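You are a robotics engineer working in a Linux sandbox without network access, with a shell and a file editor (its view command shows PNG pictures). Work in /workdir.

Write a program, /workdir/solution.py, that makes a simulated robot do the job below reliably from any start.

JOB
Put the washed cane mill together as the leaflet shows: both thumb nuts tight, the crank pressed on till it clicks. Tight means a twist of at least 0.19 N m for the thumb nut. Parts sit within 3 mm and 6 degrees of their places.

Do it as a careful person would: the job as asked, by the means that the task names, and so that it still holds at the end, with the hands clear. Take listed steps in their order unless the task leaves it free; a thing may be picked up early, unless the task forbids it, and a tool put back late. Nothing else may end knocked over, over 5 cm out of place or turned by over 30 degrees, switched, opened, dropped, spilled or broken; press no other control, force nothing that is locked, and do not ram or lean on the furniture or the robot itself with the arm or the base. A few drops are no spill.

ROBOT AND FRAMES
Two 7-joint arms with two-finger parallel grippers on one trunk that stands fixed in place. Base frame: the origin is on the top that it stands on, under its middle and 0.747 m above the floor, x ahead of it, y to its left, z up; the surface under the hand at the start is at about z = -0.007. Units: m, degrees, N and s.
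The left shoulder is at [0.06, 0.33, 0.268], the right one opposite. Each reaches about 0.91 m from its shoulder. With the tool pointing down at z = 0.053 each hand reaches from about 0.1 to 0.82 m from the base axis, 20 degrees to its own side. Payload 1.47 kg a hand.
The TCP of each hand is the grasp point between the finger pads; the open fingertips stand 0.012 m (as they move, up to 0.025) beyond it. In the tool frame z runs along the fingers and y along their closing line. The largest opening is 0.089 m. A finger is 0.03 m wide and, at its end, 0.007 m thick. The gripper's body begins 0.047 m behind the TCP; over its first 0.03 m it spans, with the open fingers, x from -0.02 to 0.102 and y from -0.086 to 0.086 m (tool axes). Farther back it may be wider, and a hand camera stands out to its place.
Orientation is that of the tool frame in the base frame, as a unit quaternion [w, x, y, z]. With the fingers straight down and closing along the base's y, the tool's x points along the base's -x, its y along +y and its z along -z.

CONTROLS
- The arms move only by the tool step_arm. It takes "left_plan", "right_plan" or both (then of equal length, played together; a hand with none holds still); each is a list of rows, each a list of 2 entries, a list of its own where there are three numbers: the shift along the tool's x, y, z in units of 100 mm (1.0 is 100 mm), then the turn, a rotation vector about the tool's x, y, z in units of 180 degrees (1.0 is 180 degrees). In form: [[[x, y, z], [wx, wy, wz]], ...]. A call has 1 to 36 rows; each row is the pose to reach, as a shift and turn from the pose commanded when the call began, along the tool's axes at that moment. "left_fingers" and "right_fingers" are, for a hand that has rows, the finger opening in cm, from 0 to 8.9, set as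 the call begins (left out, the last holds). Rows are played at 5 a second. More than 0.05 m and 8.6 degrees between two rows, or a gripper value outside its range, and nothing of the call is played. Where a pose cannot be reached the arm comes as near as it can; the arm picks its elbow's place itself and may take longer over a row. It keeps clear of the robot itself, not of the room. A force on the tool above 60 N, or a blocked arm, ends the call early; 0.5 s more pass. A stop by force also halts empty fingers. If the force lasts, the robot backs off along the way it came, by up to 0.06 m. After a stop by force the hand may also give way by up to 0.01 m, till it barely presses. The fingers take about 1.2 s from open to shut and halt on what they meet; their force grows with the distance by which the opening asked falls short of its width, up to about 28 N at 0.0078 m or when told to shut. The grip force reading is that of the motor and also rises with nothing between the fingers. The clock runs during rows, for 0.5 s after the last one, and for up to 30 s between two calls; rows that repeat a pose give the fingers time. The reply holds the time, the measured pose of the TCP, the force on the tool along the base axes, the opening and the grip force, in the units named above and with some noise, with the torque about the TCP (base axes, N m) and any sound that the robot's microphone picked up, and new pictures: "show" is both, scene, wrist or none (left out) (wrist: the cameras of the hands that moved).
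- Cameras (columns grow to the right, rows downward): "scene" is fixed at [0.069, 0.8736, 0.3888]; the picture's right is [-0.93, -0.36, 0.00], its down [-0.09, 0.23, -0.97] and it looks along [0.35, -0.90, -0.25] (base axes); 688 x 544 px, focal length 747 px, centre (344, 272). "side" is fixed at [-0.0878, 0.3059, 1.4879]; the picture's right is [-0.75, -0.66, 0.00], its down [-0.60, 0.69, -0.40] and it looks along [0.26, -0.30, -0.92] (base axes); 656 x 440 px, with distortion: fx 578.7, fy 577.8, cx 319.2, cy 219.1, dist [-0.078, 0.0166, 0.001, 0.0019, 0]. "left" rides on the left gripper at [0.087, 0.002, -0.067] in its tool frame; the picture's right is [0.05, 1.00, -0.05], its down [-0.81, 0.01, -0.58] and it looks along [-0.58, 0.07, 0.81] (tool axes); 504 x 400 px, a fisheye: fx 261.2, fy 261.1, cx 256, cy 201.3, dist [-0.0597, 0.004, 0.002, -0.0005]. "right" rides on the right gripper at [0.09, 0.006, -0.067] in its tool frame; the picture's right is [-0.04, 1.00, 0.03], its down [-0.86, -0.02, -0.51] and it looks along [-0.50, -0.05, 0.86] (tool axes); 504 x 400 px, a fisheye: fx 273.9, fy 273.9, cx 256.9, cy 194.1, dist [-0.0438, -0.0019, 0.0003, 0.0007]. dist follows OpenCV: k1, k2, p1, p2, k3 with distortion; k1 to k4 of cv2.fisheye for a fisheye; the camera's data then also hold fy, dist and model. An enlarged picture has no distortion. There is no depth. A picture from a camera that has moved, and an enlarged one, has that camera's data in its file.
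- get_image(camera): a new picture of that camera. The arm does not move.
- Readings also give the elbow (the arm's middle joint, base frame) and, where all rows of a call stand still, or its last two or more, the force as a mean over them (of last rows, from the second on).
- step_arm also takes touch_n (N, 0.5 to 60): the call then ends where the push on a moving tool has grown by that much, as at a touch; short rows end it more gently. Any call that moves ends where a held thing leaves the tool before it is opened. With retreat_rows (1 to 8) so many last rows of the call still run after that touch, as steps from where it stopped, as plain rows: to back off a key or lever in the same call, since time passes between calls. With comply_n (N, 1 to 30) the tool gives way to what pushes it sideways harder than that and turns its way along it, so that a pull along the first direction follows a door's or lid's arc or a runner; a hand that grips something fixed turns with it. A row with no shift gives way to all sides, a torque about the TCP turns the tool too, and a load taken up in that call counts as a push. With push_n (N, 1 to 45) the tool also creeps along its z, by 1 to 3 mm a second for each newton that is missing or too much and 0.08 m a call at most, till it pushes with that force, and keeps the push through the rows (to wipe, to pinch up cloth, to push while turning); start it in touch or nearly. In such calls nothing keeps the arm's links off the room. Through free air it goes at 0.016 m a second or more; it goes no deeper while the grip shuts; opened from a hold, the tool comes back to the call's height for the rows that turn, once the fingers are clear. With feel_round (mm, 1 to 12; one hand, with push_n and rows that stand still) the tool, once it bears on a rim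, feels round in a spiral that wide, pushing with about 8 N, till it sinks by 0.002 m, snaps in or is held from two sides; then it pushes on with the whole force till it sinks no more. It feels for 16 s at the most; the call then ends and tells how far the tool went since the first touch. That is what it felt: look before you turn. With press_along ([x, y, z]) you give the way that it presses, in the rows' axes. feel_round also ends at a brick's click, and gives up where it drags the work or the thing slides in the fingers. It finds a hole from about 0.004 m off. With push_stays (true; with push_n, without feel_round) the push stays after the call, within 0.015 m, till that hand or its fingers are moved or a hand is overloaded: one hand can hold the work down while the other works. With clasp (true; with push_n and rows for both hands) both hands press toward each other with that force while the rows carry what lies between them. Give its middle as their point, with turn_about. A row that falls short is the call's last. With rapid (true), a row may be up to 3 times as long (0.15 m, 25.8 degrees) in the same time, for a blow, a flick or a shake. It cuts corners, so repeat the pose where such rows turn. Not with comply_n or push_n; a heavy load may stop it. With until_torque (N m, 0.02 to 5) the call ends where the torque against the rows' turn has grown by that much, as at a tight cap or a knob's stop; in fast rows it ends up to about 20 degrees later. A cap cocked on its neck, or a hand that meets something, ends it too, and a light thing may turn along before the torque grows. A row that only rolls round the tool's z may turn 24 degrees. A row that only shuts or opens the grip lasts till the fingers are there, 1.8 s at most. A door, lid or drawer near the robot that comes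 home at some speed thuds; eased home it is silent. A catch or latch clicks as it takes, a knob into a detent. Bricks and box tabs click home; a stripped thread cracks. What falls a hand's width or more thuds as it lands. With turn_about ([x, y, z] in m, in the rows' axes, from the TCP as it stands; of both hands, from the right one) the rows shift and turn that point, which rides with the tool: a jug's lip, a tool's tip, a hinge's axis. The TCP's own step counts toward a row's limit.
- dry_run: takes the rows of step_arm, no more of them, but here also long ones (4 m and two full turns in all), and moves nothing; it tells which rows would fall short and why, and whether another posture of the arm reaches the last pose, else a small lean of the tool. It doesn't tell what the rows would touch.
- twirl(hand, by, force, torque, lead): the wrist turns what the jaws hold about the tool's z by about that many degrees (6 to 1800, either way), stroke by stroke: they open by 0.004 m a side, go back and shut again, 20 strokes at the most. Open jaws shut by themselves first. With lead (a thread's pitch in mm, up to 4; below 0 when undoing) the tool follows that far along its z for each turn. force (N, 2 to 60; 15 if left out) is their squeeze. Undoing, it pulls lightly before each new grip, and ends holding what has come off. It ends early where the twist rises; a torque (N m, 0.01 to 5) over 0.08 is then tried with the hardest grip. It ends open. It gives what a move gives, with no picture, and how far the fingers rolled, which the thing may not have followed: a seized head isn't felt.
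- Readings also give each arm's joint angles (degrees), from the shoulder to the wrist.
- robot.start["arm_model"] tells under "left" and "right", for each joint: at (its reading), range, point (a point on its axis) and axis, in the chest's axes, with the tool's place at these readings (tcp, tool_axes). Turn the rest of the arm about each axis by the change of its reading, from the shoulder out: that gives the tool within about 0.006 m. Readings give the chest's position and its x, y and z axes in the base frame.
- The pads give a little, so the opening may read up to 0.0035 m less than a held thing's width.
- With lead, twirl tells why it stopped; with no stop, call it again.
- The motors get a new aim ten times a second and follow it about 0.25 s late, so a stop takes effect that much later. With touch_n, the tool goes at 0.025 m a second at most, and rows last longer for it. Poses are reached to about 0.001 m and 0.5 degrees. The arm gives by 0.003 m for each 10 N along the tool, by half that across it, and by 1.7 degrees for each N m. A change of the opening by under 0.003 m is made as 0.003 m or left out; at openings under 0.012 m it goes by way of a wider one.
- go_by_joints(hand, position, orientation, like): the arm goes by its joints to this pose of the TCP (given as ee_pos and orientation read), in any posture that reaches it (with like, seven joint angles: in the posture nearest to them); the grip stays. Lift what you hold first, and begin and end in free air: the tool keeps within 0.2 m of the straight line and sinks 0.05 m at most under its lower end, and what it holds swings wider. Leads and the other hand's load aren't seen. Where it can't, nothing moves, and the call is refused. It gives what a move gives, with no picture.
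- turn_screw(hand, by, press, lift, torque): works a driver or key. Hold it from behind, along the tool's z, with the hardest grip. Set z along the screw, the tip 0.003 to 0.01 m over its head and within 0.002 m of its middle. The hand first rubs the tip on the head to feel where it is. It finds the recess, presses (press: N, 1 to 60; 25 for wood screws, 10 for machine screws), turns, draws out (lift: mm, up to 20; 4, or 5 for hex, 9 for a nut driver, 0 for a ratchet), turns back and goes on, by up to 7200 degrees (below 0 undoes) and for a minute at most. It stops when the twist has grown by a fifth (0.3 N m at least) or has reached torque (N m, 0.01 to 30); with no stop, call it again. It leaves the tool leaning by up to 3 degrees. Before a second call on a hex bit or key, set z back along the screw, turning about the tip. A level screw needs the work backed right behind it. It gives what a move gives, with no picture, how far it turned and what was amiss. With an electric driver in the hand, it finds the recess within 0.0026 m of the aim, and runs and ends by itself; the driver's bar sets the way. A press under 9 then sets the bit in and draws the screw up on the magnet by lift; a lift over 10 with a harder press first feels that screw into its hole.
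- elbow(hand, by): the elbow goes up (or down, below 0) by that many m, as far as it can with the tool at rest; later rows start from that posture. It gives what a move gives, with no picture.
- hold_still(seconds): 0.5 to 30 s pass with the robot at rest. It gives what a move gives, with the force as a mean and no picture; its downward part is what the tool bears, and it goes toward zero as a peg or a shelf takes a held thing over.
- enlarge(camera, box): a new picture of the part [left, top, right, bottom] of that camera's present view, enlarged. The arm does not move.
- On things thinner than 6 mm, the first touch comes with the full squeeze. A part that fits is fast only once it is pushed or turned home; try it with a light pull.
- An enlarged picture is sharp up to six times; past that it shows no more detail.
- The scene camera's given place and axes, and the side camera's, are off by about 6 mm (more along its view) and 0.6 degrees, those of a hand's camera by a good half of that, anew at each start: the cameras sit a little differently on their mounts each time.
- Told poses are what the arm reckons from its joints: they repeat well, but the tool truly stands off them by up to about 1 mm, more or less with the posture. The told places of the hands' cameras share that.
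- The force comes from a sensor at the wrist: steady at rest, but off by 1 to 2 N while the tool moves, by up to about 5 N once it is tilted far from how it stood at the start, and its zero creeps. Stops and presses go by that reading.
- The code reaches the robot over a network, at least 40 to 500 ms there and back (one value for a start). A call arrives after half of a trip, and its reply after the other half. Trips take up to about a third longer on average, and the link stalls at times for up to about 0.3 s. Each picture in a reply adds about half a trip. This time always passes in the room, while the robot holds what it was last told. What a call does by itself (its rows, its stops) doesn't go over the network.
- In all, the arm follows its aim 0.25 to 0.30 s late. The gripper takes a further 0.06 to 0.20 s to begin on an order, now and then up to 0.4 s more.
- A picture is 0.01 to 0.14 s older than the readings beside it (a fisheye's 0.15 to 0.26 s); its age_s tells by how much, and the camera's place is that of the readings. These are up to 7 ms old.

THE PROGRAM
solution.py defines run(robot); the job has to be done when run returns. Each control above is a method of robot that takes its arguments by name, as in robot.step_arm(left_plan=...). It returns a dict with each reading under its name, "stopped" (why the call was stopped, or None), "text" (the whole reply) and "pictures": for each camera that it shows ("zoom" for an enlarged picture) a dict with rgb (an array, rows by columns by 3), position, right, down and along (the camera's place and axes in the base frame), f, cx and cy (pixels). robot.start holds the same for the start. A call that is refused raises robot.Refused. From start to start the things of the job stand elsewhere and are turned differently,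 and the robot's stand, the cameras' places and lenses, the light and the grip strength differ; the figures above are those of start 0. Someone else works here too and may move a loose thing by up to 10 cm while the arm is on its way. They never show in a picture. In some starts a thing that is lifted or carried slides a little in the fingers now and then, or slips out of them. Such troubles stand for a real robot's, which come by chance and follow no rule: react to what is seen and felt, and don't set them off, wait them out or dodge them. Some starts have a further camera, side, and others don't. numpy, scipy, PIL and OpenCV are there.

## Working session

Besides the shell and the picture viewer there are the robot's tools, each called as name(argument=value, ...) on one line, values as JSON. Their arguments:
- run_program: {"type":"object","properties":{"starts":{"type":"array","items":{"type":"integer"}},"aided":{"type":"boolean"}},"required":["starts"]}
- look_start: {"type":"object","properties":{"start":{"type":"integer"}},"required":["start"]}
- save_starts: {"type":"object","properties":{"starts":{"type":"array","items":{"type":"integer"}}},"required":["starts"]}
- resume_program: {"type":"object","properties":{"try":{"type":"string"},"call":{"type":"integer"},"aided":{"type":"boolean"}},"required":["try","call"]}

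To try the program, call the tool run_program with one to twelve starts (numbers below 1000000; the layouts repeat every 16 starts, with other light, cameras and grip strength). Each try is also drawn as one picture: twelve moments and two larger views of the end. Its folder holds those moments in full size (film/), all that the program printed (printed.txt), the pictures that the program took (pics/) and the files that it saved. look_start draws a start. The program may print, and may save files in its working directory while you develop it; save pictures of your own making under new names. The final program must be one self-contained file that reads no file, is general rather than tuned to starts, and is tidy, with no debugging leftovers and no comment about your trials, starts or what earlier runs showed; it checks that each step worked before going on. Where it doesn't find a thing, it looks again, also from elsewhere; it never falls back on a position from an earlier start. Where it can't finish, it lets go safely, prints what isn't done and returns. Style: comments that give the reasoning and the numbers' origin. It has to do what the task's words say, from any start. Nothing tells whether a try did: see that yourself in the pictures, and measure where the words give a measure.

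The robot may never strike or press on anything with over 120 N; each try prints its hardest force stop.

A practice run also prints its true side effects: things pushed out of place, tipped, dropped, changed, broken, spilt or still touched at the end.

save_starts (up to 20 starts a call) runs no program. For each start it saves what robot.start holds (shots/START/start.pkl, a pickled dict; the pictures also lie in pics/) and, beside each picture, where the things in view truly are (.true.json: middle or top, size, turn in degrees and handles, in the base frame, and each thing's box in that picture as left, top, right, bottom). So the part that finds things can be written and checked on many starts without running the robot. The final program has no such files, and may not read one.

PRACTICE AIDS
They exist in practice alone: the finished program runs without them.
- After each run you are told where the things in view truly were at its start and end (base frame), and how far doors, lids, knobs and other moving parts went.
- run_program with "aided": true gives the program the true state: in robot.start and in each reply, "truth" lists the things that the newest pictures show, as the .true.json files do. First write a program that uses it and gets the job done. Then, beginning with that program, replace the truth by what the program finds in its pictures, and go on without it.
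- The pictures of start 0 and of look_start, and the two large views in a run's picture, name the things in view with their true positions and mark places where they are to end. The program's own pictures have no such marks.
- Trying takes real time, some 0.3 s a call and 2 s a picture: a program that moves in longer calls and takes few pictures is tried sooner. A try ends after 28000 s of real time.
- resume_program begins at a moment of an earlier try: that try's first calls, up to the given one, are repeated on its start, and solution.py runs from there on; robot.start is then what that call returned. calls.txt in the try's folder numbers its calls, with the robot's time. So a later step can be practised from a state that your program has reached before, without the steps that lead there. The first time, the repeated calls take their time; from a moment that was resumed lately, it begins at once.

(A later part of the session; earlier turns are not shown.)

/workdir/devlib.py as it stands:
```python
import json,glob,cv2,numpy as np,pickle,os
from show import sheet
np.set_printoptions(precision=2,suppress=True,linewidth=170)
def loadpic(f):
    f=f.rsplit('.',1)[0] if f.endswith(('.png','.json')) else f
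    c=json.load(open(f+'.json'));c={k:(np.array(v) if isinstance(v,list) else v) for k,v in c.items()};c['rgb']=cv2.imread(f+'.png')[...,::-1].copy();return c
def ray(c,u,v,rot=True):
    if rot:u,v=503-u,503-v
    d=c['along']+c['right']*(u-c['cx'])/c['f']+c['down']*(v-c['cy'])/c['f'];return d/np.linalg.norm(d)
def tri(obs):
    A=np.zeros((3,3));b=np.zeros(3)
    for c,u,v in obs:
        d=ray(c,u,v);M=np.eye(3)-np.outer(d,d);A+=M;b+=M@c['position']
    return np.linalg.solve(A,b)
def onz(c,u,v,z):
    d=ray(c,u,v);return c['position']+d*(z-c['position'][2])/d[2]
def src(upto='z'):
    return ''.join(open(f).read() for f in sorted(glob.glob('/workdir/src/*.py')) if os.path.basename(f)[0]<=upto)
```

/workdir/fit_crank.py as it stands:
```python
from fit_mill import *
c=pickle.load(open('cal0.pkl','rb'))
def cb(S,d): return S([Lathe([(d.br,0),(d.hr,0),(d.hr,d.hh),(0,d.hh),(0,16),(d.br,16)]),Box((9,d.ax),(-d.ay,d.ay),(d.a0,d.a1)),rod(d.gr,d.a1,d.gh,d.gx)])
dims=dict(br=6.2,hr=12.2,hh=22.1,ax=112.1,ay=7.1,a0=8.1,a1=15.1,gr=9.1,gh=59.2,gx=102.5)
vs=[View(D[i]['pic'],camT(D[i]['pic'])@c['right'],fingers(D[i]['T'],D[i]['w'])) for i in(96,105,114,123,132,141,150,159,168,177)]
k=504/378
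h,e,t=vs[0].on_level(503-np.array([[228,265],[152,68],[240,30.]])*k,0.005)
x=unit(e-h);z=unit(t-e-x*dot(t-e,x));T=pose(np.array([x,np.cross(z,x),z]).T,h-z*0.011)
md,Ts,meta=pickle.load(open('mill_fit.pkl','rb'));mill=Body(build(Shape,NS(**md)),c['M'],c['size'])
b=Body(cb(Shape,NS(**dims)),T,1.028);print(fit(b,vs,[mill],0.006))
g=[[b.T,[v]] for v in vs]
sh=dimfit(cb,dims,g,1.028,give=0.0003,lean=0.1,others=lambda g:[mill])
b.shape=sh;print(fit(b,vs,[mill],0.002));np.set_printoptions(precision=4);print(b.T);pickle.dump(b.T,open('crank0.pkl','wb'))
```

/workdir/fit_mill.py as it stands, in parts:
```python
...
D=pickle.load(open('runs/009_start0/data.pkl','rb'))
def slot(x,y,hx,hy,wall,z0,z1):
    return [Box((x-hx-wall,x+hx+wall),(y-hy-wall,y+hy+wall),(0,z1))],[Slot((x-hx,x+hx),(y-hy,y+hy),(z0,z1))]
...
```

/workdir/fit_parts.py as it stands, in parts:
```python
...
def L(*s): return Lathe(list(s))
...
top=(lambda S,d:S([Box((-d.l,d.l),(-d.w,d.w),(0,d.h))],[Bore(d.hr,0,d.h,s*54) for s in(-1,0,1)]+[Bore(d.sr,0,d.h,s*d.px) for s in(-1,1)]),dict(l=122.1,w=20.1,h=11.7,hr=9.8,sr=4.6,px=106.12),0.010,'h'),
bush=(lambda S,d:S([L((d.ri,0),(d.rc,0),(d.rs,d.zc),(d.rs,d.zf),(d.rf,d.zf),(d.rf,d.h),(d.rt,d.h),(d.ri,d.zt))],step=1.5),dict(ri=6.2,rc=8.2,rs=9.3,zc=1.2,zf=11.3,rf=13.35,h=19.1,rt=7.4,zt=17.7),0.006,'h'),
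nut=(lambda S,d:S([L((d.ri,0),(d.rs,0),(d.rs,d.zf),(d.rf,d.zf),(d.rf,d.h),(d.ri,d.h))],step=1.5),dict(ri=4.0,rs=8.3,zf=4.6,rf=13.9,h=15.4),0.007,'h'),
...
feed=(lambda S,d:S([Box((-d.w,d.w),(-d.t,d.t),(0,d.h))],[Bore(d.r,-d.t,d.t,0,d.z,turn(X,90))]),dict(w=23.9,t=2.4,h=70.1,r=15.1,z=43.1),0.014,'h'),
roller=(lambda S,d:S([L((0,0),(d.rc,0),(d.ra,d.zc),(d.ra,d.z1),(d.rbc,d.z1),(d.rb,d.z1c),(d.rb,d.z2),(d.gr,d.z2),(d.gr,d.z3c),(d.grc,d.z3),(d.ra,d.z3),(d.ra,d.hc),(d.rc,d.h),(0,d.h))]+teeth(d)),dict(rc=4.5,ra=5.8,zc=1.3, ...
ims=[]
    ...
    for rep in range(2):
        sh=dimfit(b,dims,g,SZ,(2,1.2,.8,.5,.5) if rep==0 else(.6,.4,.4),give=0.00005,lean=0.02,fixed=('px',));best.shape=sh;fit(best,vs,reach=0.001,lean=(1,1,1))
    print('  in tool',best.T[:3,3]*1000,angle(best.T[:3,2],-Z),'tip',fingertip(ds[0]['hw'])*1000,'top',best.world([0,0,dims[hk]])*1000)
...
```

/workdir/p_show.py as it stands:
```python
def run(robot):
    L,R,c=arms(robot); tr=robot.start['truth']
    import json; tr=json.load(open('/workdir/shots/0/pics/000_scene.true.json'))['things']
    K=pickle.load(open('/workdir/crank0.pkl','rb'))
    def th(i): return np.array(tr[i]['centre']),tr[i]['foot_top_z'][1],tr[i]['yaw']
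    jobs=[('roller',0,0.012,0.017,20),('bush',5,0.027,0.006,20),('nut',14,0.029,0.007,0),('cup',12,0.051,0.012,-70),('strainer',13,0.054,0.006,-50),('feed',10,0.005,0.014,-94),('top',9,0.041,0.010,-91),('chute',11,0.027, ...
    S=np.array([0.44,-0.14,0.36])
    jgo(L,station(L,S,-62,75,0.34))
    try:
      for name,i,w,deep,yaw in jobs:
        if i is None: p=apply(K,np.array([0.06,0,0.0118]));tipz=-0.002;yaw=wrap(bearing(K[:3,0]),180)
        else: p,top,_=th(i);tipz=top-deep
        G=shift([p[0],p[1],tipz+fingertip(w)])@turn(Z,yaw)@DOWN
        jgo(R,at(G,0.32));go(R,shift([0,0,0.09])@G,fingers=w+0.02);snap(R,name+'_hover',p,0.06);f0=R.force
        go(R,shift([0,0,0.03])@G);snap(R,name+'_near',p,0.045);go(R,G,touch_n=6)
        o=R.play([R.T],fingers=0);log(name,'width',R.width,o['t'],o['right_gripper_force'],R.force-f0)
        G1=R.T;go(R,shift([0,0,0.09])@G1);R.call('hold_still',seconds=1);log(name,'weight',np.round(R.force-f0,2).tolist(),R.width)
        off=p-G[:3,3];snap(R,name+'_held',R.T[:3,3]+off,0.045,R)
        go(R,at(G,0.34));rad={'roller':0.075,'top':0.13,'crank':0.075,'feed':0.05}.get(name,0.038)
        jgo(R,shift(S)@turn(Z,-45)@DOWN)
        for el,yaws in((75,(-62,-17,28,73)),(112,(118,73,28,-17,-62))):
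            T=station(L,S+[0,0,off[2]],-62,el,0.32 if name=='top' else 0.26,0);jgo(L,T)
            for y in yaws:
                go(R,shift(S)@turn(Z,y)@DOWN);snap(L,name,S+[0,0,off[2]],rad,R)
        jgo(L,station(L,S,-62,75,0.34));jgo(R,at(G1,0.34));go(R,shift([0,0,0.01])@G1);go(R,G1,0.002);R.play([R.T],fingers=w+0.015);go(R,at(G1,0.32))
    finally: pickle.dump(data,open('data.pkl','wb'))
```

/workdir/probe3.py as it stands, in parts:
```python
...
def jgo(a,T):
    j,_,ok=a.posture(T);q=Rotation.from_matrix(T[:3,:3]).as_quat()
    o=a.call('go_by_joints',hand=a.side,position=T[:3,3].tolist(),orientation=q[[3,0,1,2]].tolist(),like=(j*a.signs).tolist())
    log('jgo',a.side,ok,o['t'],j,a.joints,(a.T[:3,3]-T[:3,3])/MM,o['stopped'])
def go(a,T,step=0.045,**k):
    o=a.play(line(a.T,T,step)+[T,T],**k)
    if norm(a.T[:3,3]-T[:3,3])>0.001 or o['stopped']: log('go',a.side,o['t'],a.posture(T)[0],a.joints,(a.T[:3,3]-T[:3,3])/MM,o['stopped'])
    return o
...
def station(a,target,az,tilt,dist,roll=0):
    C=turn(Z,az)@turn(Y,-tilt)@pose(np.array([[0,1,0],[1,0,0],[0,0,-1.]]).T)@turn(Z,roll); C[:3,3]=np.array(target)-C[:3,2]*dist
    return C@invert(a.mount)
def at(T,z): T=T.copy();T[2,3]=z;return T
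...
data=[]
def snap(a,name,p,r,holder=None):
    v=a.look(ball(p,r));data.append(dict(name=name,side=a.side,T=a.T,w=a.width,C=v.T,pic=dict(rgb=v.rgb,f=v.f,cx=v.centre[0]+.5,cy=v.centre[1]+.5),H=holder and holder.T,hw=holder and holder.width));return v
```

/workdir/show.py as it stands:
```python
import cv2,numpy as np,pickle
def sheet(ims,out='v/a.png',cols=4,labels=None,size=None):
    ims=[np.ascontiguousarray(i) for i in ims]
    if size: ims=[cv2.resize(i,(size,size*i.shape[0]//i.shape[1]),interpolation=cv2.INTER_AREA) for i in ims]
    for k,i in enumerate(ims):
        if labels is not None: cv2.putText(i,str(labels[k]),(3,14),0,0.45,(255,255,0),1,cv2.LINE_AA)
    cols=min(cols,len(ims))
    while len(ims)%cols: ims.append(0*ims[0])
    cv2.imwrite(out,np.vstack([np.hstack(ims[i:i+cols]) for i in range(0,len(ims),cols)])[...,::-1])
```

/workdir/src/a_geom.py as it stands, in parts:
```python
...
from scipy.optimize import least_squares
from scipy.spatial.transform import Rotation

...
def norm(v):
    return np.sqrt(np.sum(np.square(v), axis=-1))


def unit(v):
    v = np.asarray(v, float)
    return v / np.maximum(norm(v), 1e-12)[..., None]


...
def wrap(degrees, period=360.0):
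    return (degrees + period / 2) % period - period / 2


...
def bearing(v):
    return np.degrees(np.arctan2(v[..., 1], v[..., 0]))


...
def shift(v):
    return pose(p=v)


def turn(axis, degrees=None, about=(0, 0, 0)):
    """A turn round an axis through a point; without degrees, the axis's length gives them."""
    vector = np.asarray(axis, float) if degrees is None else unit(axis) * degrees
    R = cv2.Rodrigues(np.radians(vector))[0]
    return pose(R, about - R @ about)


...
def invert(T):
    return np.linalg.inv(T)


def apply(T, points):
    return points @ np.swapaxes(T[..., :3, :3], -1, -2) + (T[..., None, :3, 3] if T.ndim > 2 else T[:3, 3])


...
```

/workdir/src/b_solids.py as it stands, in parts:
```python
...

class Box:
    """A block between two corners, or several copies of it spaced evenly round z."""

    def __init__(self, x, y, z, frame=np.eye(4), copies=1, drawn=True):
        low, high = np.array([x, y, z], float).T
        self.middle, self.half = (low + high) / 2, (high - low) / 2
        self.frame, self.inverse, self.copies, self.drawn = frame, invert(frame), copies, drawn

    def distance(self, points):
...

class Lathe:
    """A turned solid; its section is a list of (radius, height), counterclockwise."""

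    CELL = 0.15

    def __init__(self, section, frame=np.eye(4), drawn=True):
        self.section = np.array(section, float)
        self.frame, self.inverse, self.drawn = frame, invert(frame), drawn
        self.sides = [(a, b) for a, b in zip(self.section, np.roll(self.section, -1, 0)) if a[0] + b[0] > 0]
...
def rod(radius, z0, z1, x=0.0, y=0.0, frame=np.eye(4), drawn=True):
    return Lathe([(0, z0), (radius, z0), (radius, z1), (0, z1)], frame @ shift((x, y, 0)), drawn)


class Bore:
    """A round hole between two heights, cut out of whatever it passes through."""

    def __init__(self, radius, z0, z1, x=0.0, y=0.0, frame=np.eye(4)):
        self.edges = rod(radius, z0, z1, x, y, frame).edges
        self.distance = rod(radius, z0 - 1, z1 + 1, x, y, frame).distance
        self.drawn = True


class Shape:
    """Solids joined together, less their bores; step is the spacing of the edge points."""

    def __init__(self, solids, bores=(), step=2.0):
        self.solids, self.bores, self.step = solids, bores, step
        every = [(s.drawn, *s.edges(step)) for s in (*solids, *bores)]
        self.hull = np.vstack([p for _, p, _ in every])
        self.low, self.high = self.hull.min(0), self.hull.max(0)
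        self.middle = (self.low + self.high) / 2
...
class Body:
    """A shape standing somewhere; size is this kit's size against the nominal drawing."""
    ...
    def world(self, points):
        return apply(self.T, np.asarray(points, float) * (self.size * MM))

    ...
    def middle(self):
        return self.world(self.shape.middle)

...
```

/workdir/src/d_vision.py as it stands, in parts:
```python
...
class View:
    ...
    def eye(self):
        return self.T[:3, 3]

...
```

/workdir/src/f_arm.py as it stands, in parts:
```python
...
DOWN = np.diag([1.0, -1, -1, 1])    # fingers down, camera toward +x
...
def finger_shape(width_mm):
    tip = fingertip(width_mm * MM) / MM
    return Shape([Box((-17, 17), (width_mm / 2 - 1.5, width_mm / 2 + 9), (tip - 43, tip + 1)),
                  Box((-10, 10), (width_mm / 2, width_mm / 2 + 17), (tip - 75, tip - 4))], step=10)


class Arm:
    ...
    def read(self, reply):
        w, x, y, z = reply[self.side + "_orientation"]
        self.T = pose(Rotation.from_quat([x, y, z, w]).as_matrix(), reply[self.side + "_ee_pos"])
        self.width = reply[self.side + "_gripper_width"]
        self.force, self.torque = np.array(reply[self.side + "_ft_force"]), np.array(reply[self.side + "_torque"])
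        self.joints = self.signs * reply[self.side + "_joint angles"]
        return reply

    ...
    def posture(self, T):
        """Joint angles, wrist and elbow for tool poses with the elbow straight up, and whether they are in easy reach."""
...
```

View /workdir/v/a.png

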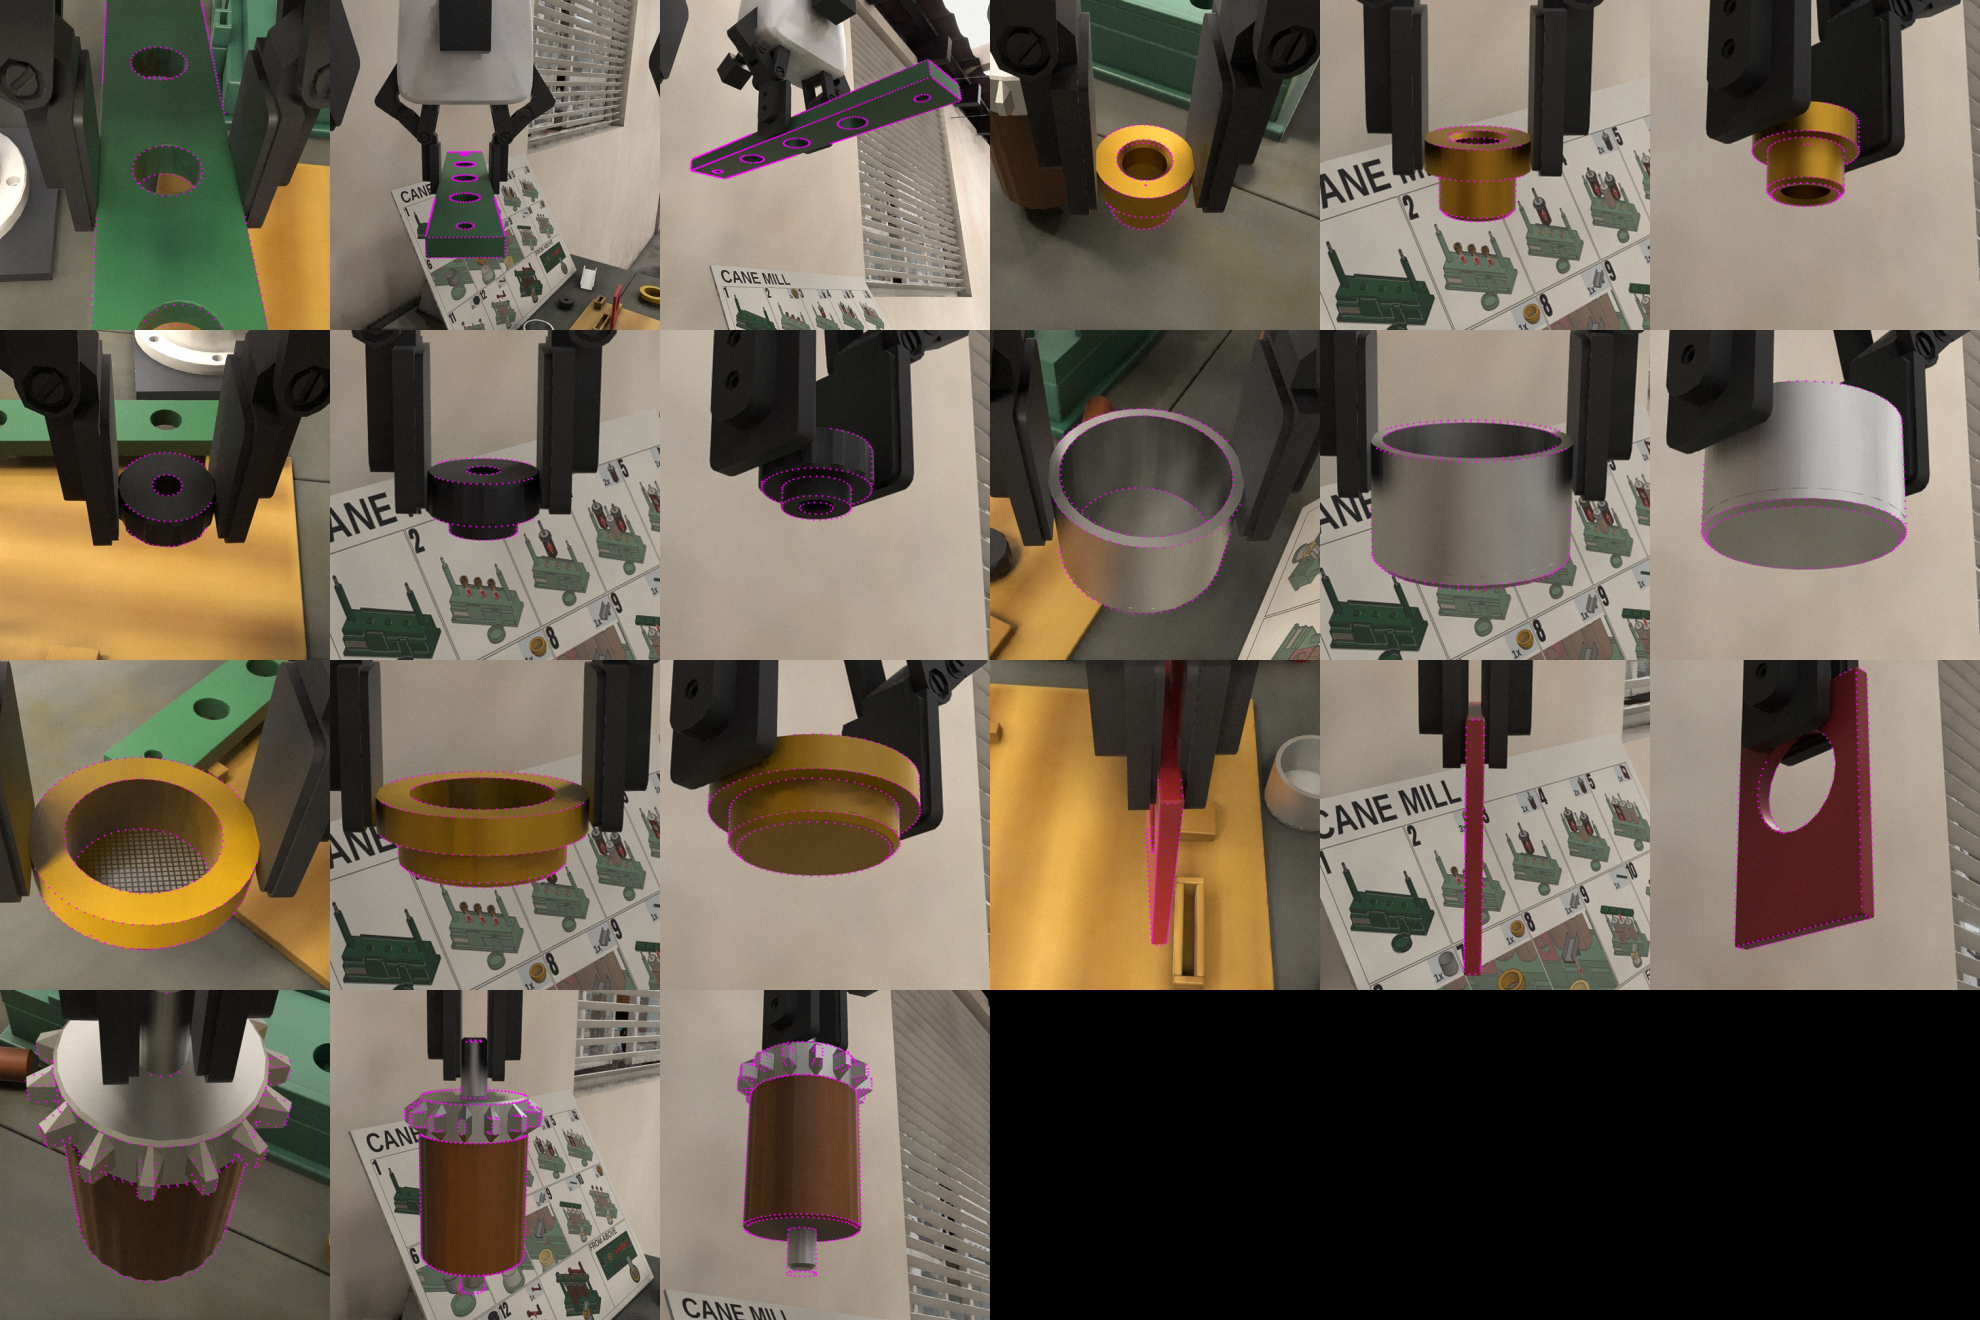

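```bash
cd /workdir; cat > /tmp/t.py <<'E'
import sys;sys.path.insert(0,'/workdir')
from devlib import *
D=pickle.load(open('runs/011_start0/data.pkl','rb'))
r=lambda i:D[i]['pic']['rgb'][::-1,::-1]
z=lambda im:cv2.resize(im,(504,504),interpolation=cv2.INTER_CUBIC)
sheet([r(2),z(r(5)[90:320,105:335]),z(r(9)[20:250,105:335])],cols=3)
E
python3 /tmp/t.py
```

```text
(no output)
```

View /workdir/v/a.png

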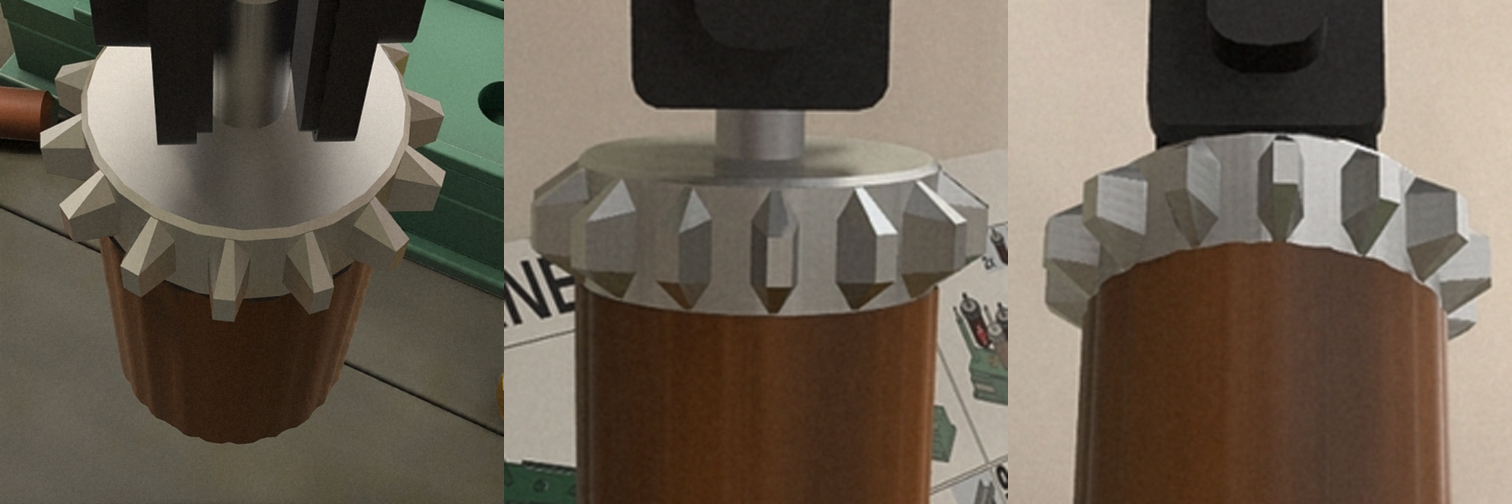

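```bash
cd /workdir; python3 - <<'E'
s=open('src/b_solids.py').read()
a=s.index('class Box:');b=s.index('class Lathe:')
s=s[:a]+'''class Convex:
    """The hull of some corners, or several copies of it spaced evenly round z."""

    def __init__(self, corners, frame=np.eye(4), copies=1, drawn=True):
        corners = np.array(corners, float)
        self.middle, self.half = (corners.min(0) + corners.max(0)) / 2, np.ptp(corners, axis=0) / 2
        self.frame, self.inverse, self.copies, self.drawn = frame, invert(frame), copies, drawn
        hull = ConvexHull(corners)
        planes = hull.equations
        self.slanted = np.unique(planes[np.abs(planes[:, :3]).max(1) < 0.9999].round(4), axis=0)
        creases = {tuple(sorted(set(hull.simplices[i]) & set(hull.simplices[k])))
                   for i, beside in enumerate(hull.neighbors) for k in beside if planes[i, :3] @ planes[k, :3] < 0.95}
        self.creases = corners[np.array(sorted(creases))]

    def distance(self, points):
        q = apply(self.inverse, points)
        if self.copies > 1:
            r, a = np.hypot(q[:, 0], q[:, 1]), np.radians(wrap(bearing(q), 360 / self.copies))
            q = np.column_stack([r * np.cos(a), r * np.sin(a), q[:, 2]])
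        x, y, z = (np.abs(q[:, i] - self.middle[i]) - self.half[i] for i in range(3))
        outside = np.sqrt(np.maximum(x, 0) ** 2 + np.maximum(y, 0) ** 2 + np.maximum(z, 0) ** 2)
        d = outside + np.minimum(np.maximum(np.maximum(x, y), z), 0)
        for plane in self.slanted:
            d = np.maximum(d, q @ plane[:3] + plane[3])
        return d

    def edges(self, step):
        points, tangents = [], []
        for a, b in self.creases:
            n = int(norm(b - a) / step + 0.1)
            points += [a + (b - a) * (i + 1) / (n + 1) for i in range(n)]
            tangents += [unit(b - a)] * n
        frames = [self.frame @ turn(Z, 360 * i / self.copies) for i in range(self.copies)]
        points, tangents = np.reshape(points, (-1, 3)), np.reshape(tangents, (-1, 3))
        return (np.vstack([apply(F, points) for F in frames]),
                np.vstack([tangents @ F[:3, :3].T for F in frames]))

    def outline(self, eye, step):
        return np.zeros((0, 3)), np.zeros((0, 3))


def box(x, y, z, frame=np.eye(4), drawn=True):
    return Convex(list(itertools.product(x, y, z)), frame, drawn=drawn)


'''+s[b:]
a=s.index('class Bore:');b=s.index('class Shape:')
s=s[:a]+'''def bore(radius, z0, z1, x=0.0, y=0.0, frame=np.eye(4)):
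    """A round hole. It cuts 1 mm beyond its rims, so that no skin is left over its mouth."""
    hole = rod(radius, z0, z1, x, y, frame)
    hole.distance = rod(radius, z0 - 1, z1 + 1, x, y, frame).distance
    return hole


def slot(x, y, z):
    hole = box(x, y, z)
    hole.distance = box(x, y, (z[0], z[1] + 1)).distance
    return hole


'''+s[b:]
open('src/b_solids.py','w').write(s)
E
sed -i 's/^from scipy.spatial.transform/from scipy.spatial import ConvexHull\nfrom scipy.spatial.transform/' src/a_geom.py
sed -i 's/Box(/box(/g; s/Bore(/bore(/g' src/f_arm.py dimfit.py fit_mill.py fit_parts.py fit_crank.py; sed -i 's/def slot(/def slotb(/; s/=slot(d/=slotb(d/g' fit_mill.py
python3 - <<'E'
s=open('fit_parts.py').read()
s=s.replace("return [box((d.gr-1,d.tr),(-d.tw,d.tw),(d.t0,d.t1),copies=14)]","return [Convex([(x,s*y,z) for x,y in((22.5,d.tw0),(d.tr,d.tw)) for s in(-1,1) for z in(d.t0,d.t1)]+[(22.5,0,d.t0-d.tp),(22.5,0,d.t1+d.tp)],copies=14)]")
s=s.replace("dict(rc=4.5,ra=5.8,zc=1.3,z1=17.1,rbc=22.2,z1c=18.1,rb=23.2,z2=77.1,gr=23.7,z3c=88.1,grc=22.7,z3=89.1,hc=111.7,h=113.1,tr=29.5,tw=1.1,t0=81.2,t1=85.1)","dict(rc=4.2,ra=5.63,zc=1.4,z1=14.8,rbc=22.45,z1c=15.7,rb=23.5,z2=72.8,gr=23.2,z3c=87.1,grc=22.3,z3=88.1,hc=111.7,h=113.1,tr=29.4,tw=1.3,tw0=3.0,tp=4.1,t0=77.3,t1=83.2)")
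s=s.replace("dict(ri=6.2,rc=8.2,rs=9.3,zc=1.2,zf=11.3,rf=13.35,h=19.1,rt=7.4,zt=17.7)","dict(ri=6.2,rc=8.34,rs=9.45,zc=1.12,zf=11.34,rf=13.22,h=18.97,rt=7.35,zt=17.7)")
s=s.replace("(2,1.2,.8,.5,.5) if rep==0","(1.5,1.0,.8,.5,.5)[2*(name in('bush','roller')):] if rep==0")
open('fit_parts.py','w').write(s)
s=open('p_show.py').read()
a=s.index("    jobs=");b=s.index("    S=np")
s=s[:a]+"    jobs=[('chute',11,0.027,0.018,94),('crank',None,0.007,0,0)]\n"+s[b:]
s=s.replace("    finally:","""      M=Body(finger_shape(20),c['M'],c['size'])
      for az,tilt,dist in((-50,0,0.3),(-80,45,0.3),(-20,50,0.3),(-125,40,0.3)):
        p=M.world([370,85,10]);T=station(R,p,az,tilt,dist);T2=at(T,0.36);jgo(R,T2);go(R,T);snap(R,'fixtures',p,0.08);snap(R,'rboard',M.world([300,10,5]),0.18);snap(R,'leaflet',M.world([280,240,100]),0.25);go(R,T2)
      for az,tilt,dist in((-60,60,0.42),(0,55,0.4)):
        p=M.world([230,260,100]);T=station(R,p,az,tilt,dist);jgo(L,shift([.3,.5,.4])@DOWN);jgo(R,T);snap(R,'leaflet',p,0.3)
      for az,tilt,dist in((0,0,0.35),(40,55,0.35),(-40,55,0.35),(90,55,0.35),(-90,55,0.35)):
        p=np.array([.346,.36,.1]);T=station(L,p,az,tilt,dist)
        if L.posture(T)[2]: jgo(L,T);snap(L,'long',p,0.07);snap(L,'lboard',M.world([-300,20,10]),0.19)
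    finally:""")
open('p_show2.py','w').write(s)
E
export OPENBLAS_NUM_THREADS=1; python3 fit_parts.py bush roller; cat src/a_geom.py src/b_solids.py src/d_vision.py src/f_arm.py probe3.py p_show2.py > solution.py
```

```text
bush 0.7550713749060857
support 0.83 ri=7.01, rc=8.40, rs=9.46, zc=1.08, zf=11.31, rf=13.23, h=18.91, rt=7.34, zt=17.12
support 0.85 ri=7.03, rc=8.38, rs=9.46, zc=1.10, zf=11.32, rf=13.23, h=18.95, rt=7.35, zt=17.17
  in tool [ 0.21  0.08 38.25] 0.3696874538938929 tip 24.807298784012332 top [ 0.33  0.05 18.79]
  own camera 0.8 [-0.18  0.02 38.78] [ 0.21 -0.07]
roller 0.708433734939759
support 0.82 rc=4.72?, ra=5.64, zc=1.18, z1=14.93, rbc=22.58, z1c=15.81, rb=23.61, z2=72.80, gr=23.24, z3c=88.01, grc=23.20, z3=88.01, hc=111.39?, h=112.25, tr=29.38, tw=1.49, tw0=2.75, tp=4.73, t0=77.24, t1=83.37
support 0.83 rc=4.64?, ra=5.63, zc=1.20, z1=14.95, rbc=22.58, z1c=15.83, rb=23.61, z2=72.82, gr=23.25, z3c=88.02, grc=23.23, z3=88.02, hc=111.40?, h=112.29, tr=29.37, tw=1.50, tw0=2.80, tp=4.77, t0=77.28, t1=83.37
  in tool [  1.01  -0.13 123.89] 0.632867574391102 tip 24.906830176217607 top [-0.26 -0.15  8.57]
  own camera 0.841025641025641 [ -0.15   0.12 124.68] [-0.43 -0.1 ]
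```

run_program(starts=[0], aided=true)

```text
start 0: the program ran to its end; ended at 180 s after 116 calls; force stops 0; side effects: none; picture: runs/012_start0/film.png
truly, at the start (base frame, m): short-axle roller middle [0.48, -0.138, 0.051], turned -14.0 degrees; long-axle roller middle [0.346, 0.36, 0.063], turned -150.0 degrees; short-axle roller middle [0.139, -0.002, 0.051], turned -66.0 degrees; flanged bush middle [0.22, -0.025, 0.003], turned -8.0 degrees; flanged bush middle [0.244, -0.084, 0.003], turned -116.0 degrees; flanged bush middle [0.543, -0.065, 0.003], turned 47.0 degrees; flanged bush middle [0.424, -0.05, 0.003], turned -96.0 degrees; flanged bush middle [0.48, 0.319, 0.003], turned 169.0 degrees; flanged bush middle [0.585, 0.104, 0.003], turned 61.0 degrees; mill top plate middle [0.201, -0.431, 0.014], turned -91.0 degrees; feed plate middle [0.333, -0.521, 0.035], turned -94.0 degrees; juice chute middle [0.407, -0.664, 0.002], turned -176.0 degrees; tasting cup middle [0.444, -0.415, 0.008], turned -5.0 degrees; juice strainer middle [0.276, -0.66, 0.002], turned -48.0 degrees; thumb nut middle [0.351, -0.389, 0.006], turned -127.0 degrees; thumb nut middle [0.429, -0.552, 0.001], turned -20.0 degrees
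truly, at the end (base frame, m): short-axle roller middle [0.48, -0.138, 0.051], turned -14.0 degrees; long-axle roller middle [0.346, 0.36, 0.063], turned -150.0 degrees; short-axle roller middle [0.139, -0.002, 0.051], turned -66.0 degrees; flanged bush middle [0.22, -0.025, 0.003], turned -8.0 degrees; flanged bush middle [0.244, -0.084, 0.003], turned -116.0 degrees; flanged bush middle [0.543, -0.065, 0.003], turned 47.0 degrees; flanged bush middle [0.424, -0.05, 0.003], turned -96.0 degrees; flanged bush middle [0.48, 0.319, 0.003], turned 169.0 degrees; flanged bush middle [0.585, 0.104, 0.003], turned 61.0 degrees; mill top plate middle [0.201, -0.431, 0.014], turned -91.0 degrees; feed plate middle [0.333, -0.521, 0.035], turned -94.0 degrees; juice chute middle [0.438, -0.667, 0.006], turned -10.0 degrees; tasting cup middle [0.444, -0.415, 0.008], turned -5.0 degrees; juice strainer middle [0.276, -0.66, 0.002], turned -48.0 degrees; thumb nut middle [0.351, -0.389, 0.006], turned -127.0 degrees; thumb nut middle [0.429, -0.552, 0.001], turned -20.0 degrees
```

```bash
cd /workdir; d=$(ls -d runs/* | tail -1); grep -v ' None$' $d/log.txt | cut -c1-250| head -20;  cat > /tmp/t.py <<'E'
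import sys;sys.path.insert(0,'/workdir')
from devlib import *
D=pickle.load(open('runs/012_start0/data.pkl','rb'))
print([(i,d['name']) for i,d in enumerate(D)])
ii=[2,3,5,7,9,10,14,17,21]+[i for i,d in enumerate(D) if d['name']=='fixtures'][1:3]+[i for i,d in enumerate(D) if d['name']=='leaflet'][-2:]+[i for i,d in enumerate(D) if d['name']=='lboard'][:2]+[i for i,d in enumerate(D) if d['name']=='long'][1:2]
sheet([D[i]['pic']['rgb'][::-1,::-1] for i in ii],cols=4,labels=ii,size=378)
E
python3 /tmp/t.py
```

```text
chute width 0.0272 19.6 27.7 [-0.3  0.1  0. ]
go right 20.8 [ -44.1   10.     0.   123.3    0.5   46.7 -138.2] [ -42.6   10.    -1.5  123.2    0.7   46.6 -138.3] [0.4 0.  0.7] stopped in row 5 (right hand): the held thing left the tool; the commanded pose is now the measured one
chute weight [-0.1, 0.3, 0.0] 0.0
crank width 0.0076 80.8 27.9 [0.  0.1 0.7]
crank weight [0.0, 0.1, -0.9] 0.0076
[(0, 'chute_hover'), (1, 'chute_near'), (2, 'chute_held'), (3, 'chute'), (4, 'chute'), (5, 'chute'), (6, 'chute'), (7, 'chute'), (8, 'chute'), (9, 'chute'), (10, 'chute'), (11, 'chute'), (12, 'crank_hover'), (13, 'crank_near'), (14, 'crank_held'), (15, 'crank'), (16, 'crank'), (17, 'crank'), (18, 'crank'), (19, 'crank'), (20, 'crank'), (21, 'crank'), (22, 'crank'), (23, 'crank'), (24, 'fixtures'), (25, 'rboard'), (26, 'leaflet'), (27, 'fixtures'), (28, 'rboard'), (29, 'leaflet'), (30, 'fixtures'), (31, 'rboard'), (32, 'leaflet'), (33, 'fixtures'), (34, 'rboard'), (35, 'leaflet'), (36, 'leaflet'), (37, 'leaflet'), (38, 'long'), (39, 'lboard'), (40, 'long'), (41, 'lboard'), (42, 'long'), (43, 'lboard')]
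```

View /workdir/v/a.png

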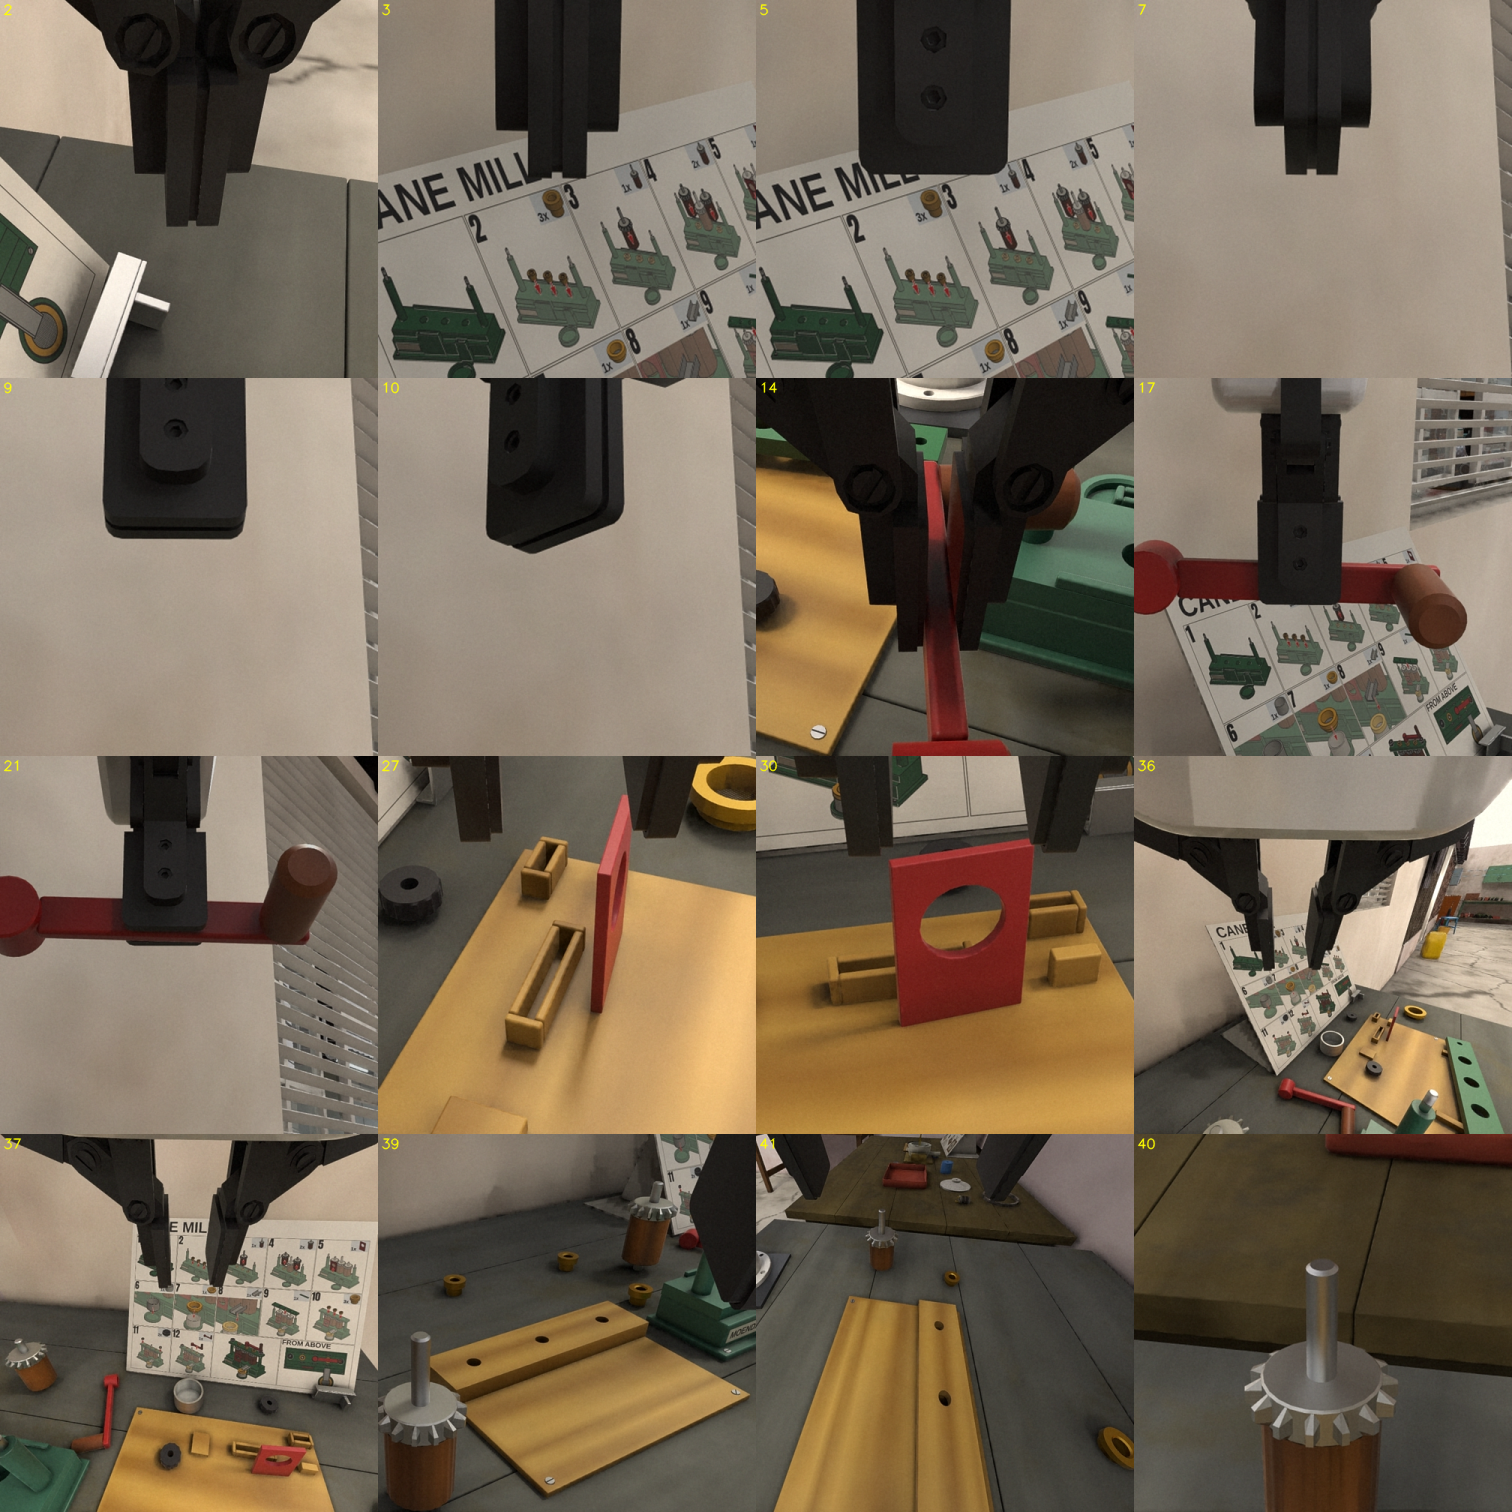

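```bash
cd /workdir
export OPENBLAS_NUM_THREADS=1; cat > /tmp/t.py <<'E'
import sys;sys.path.insert(0,'/workdir')
from devlib import *
D=pickle.load(open('runs/012_start0/data.pkl','rb'));D1=pickle.load(open('runs/011_start0/data.pkl','rb'))
r=lambda d:d['pic']['rgb'][::-1,::-1]
sheet([r(D[1]),r(D1[85]),r(D[2]),r(D[25]),r(D[43]),r(D[32])],cols=3)
E
python3 /tmp/t.py
```

```text
(no output)
```

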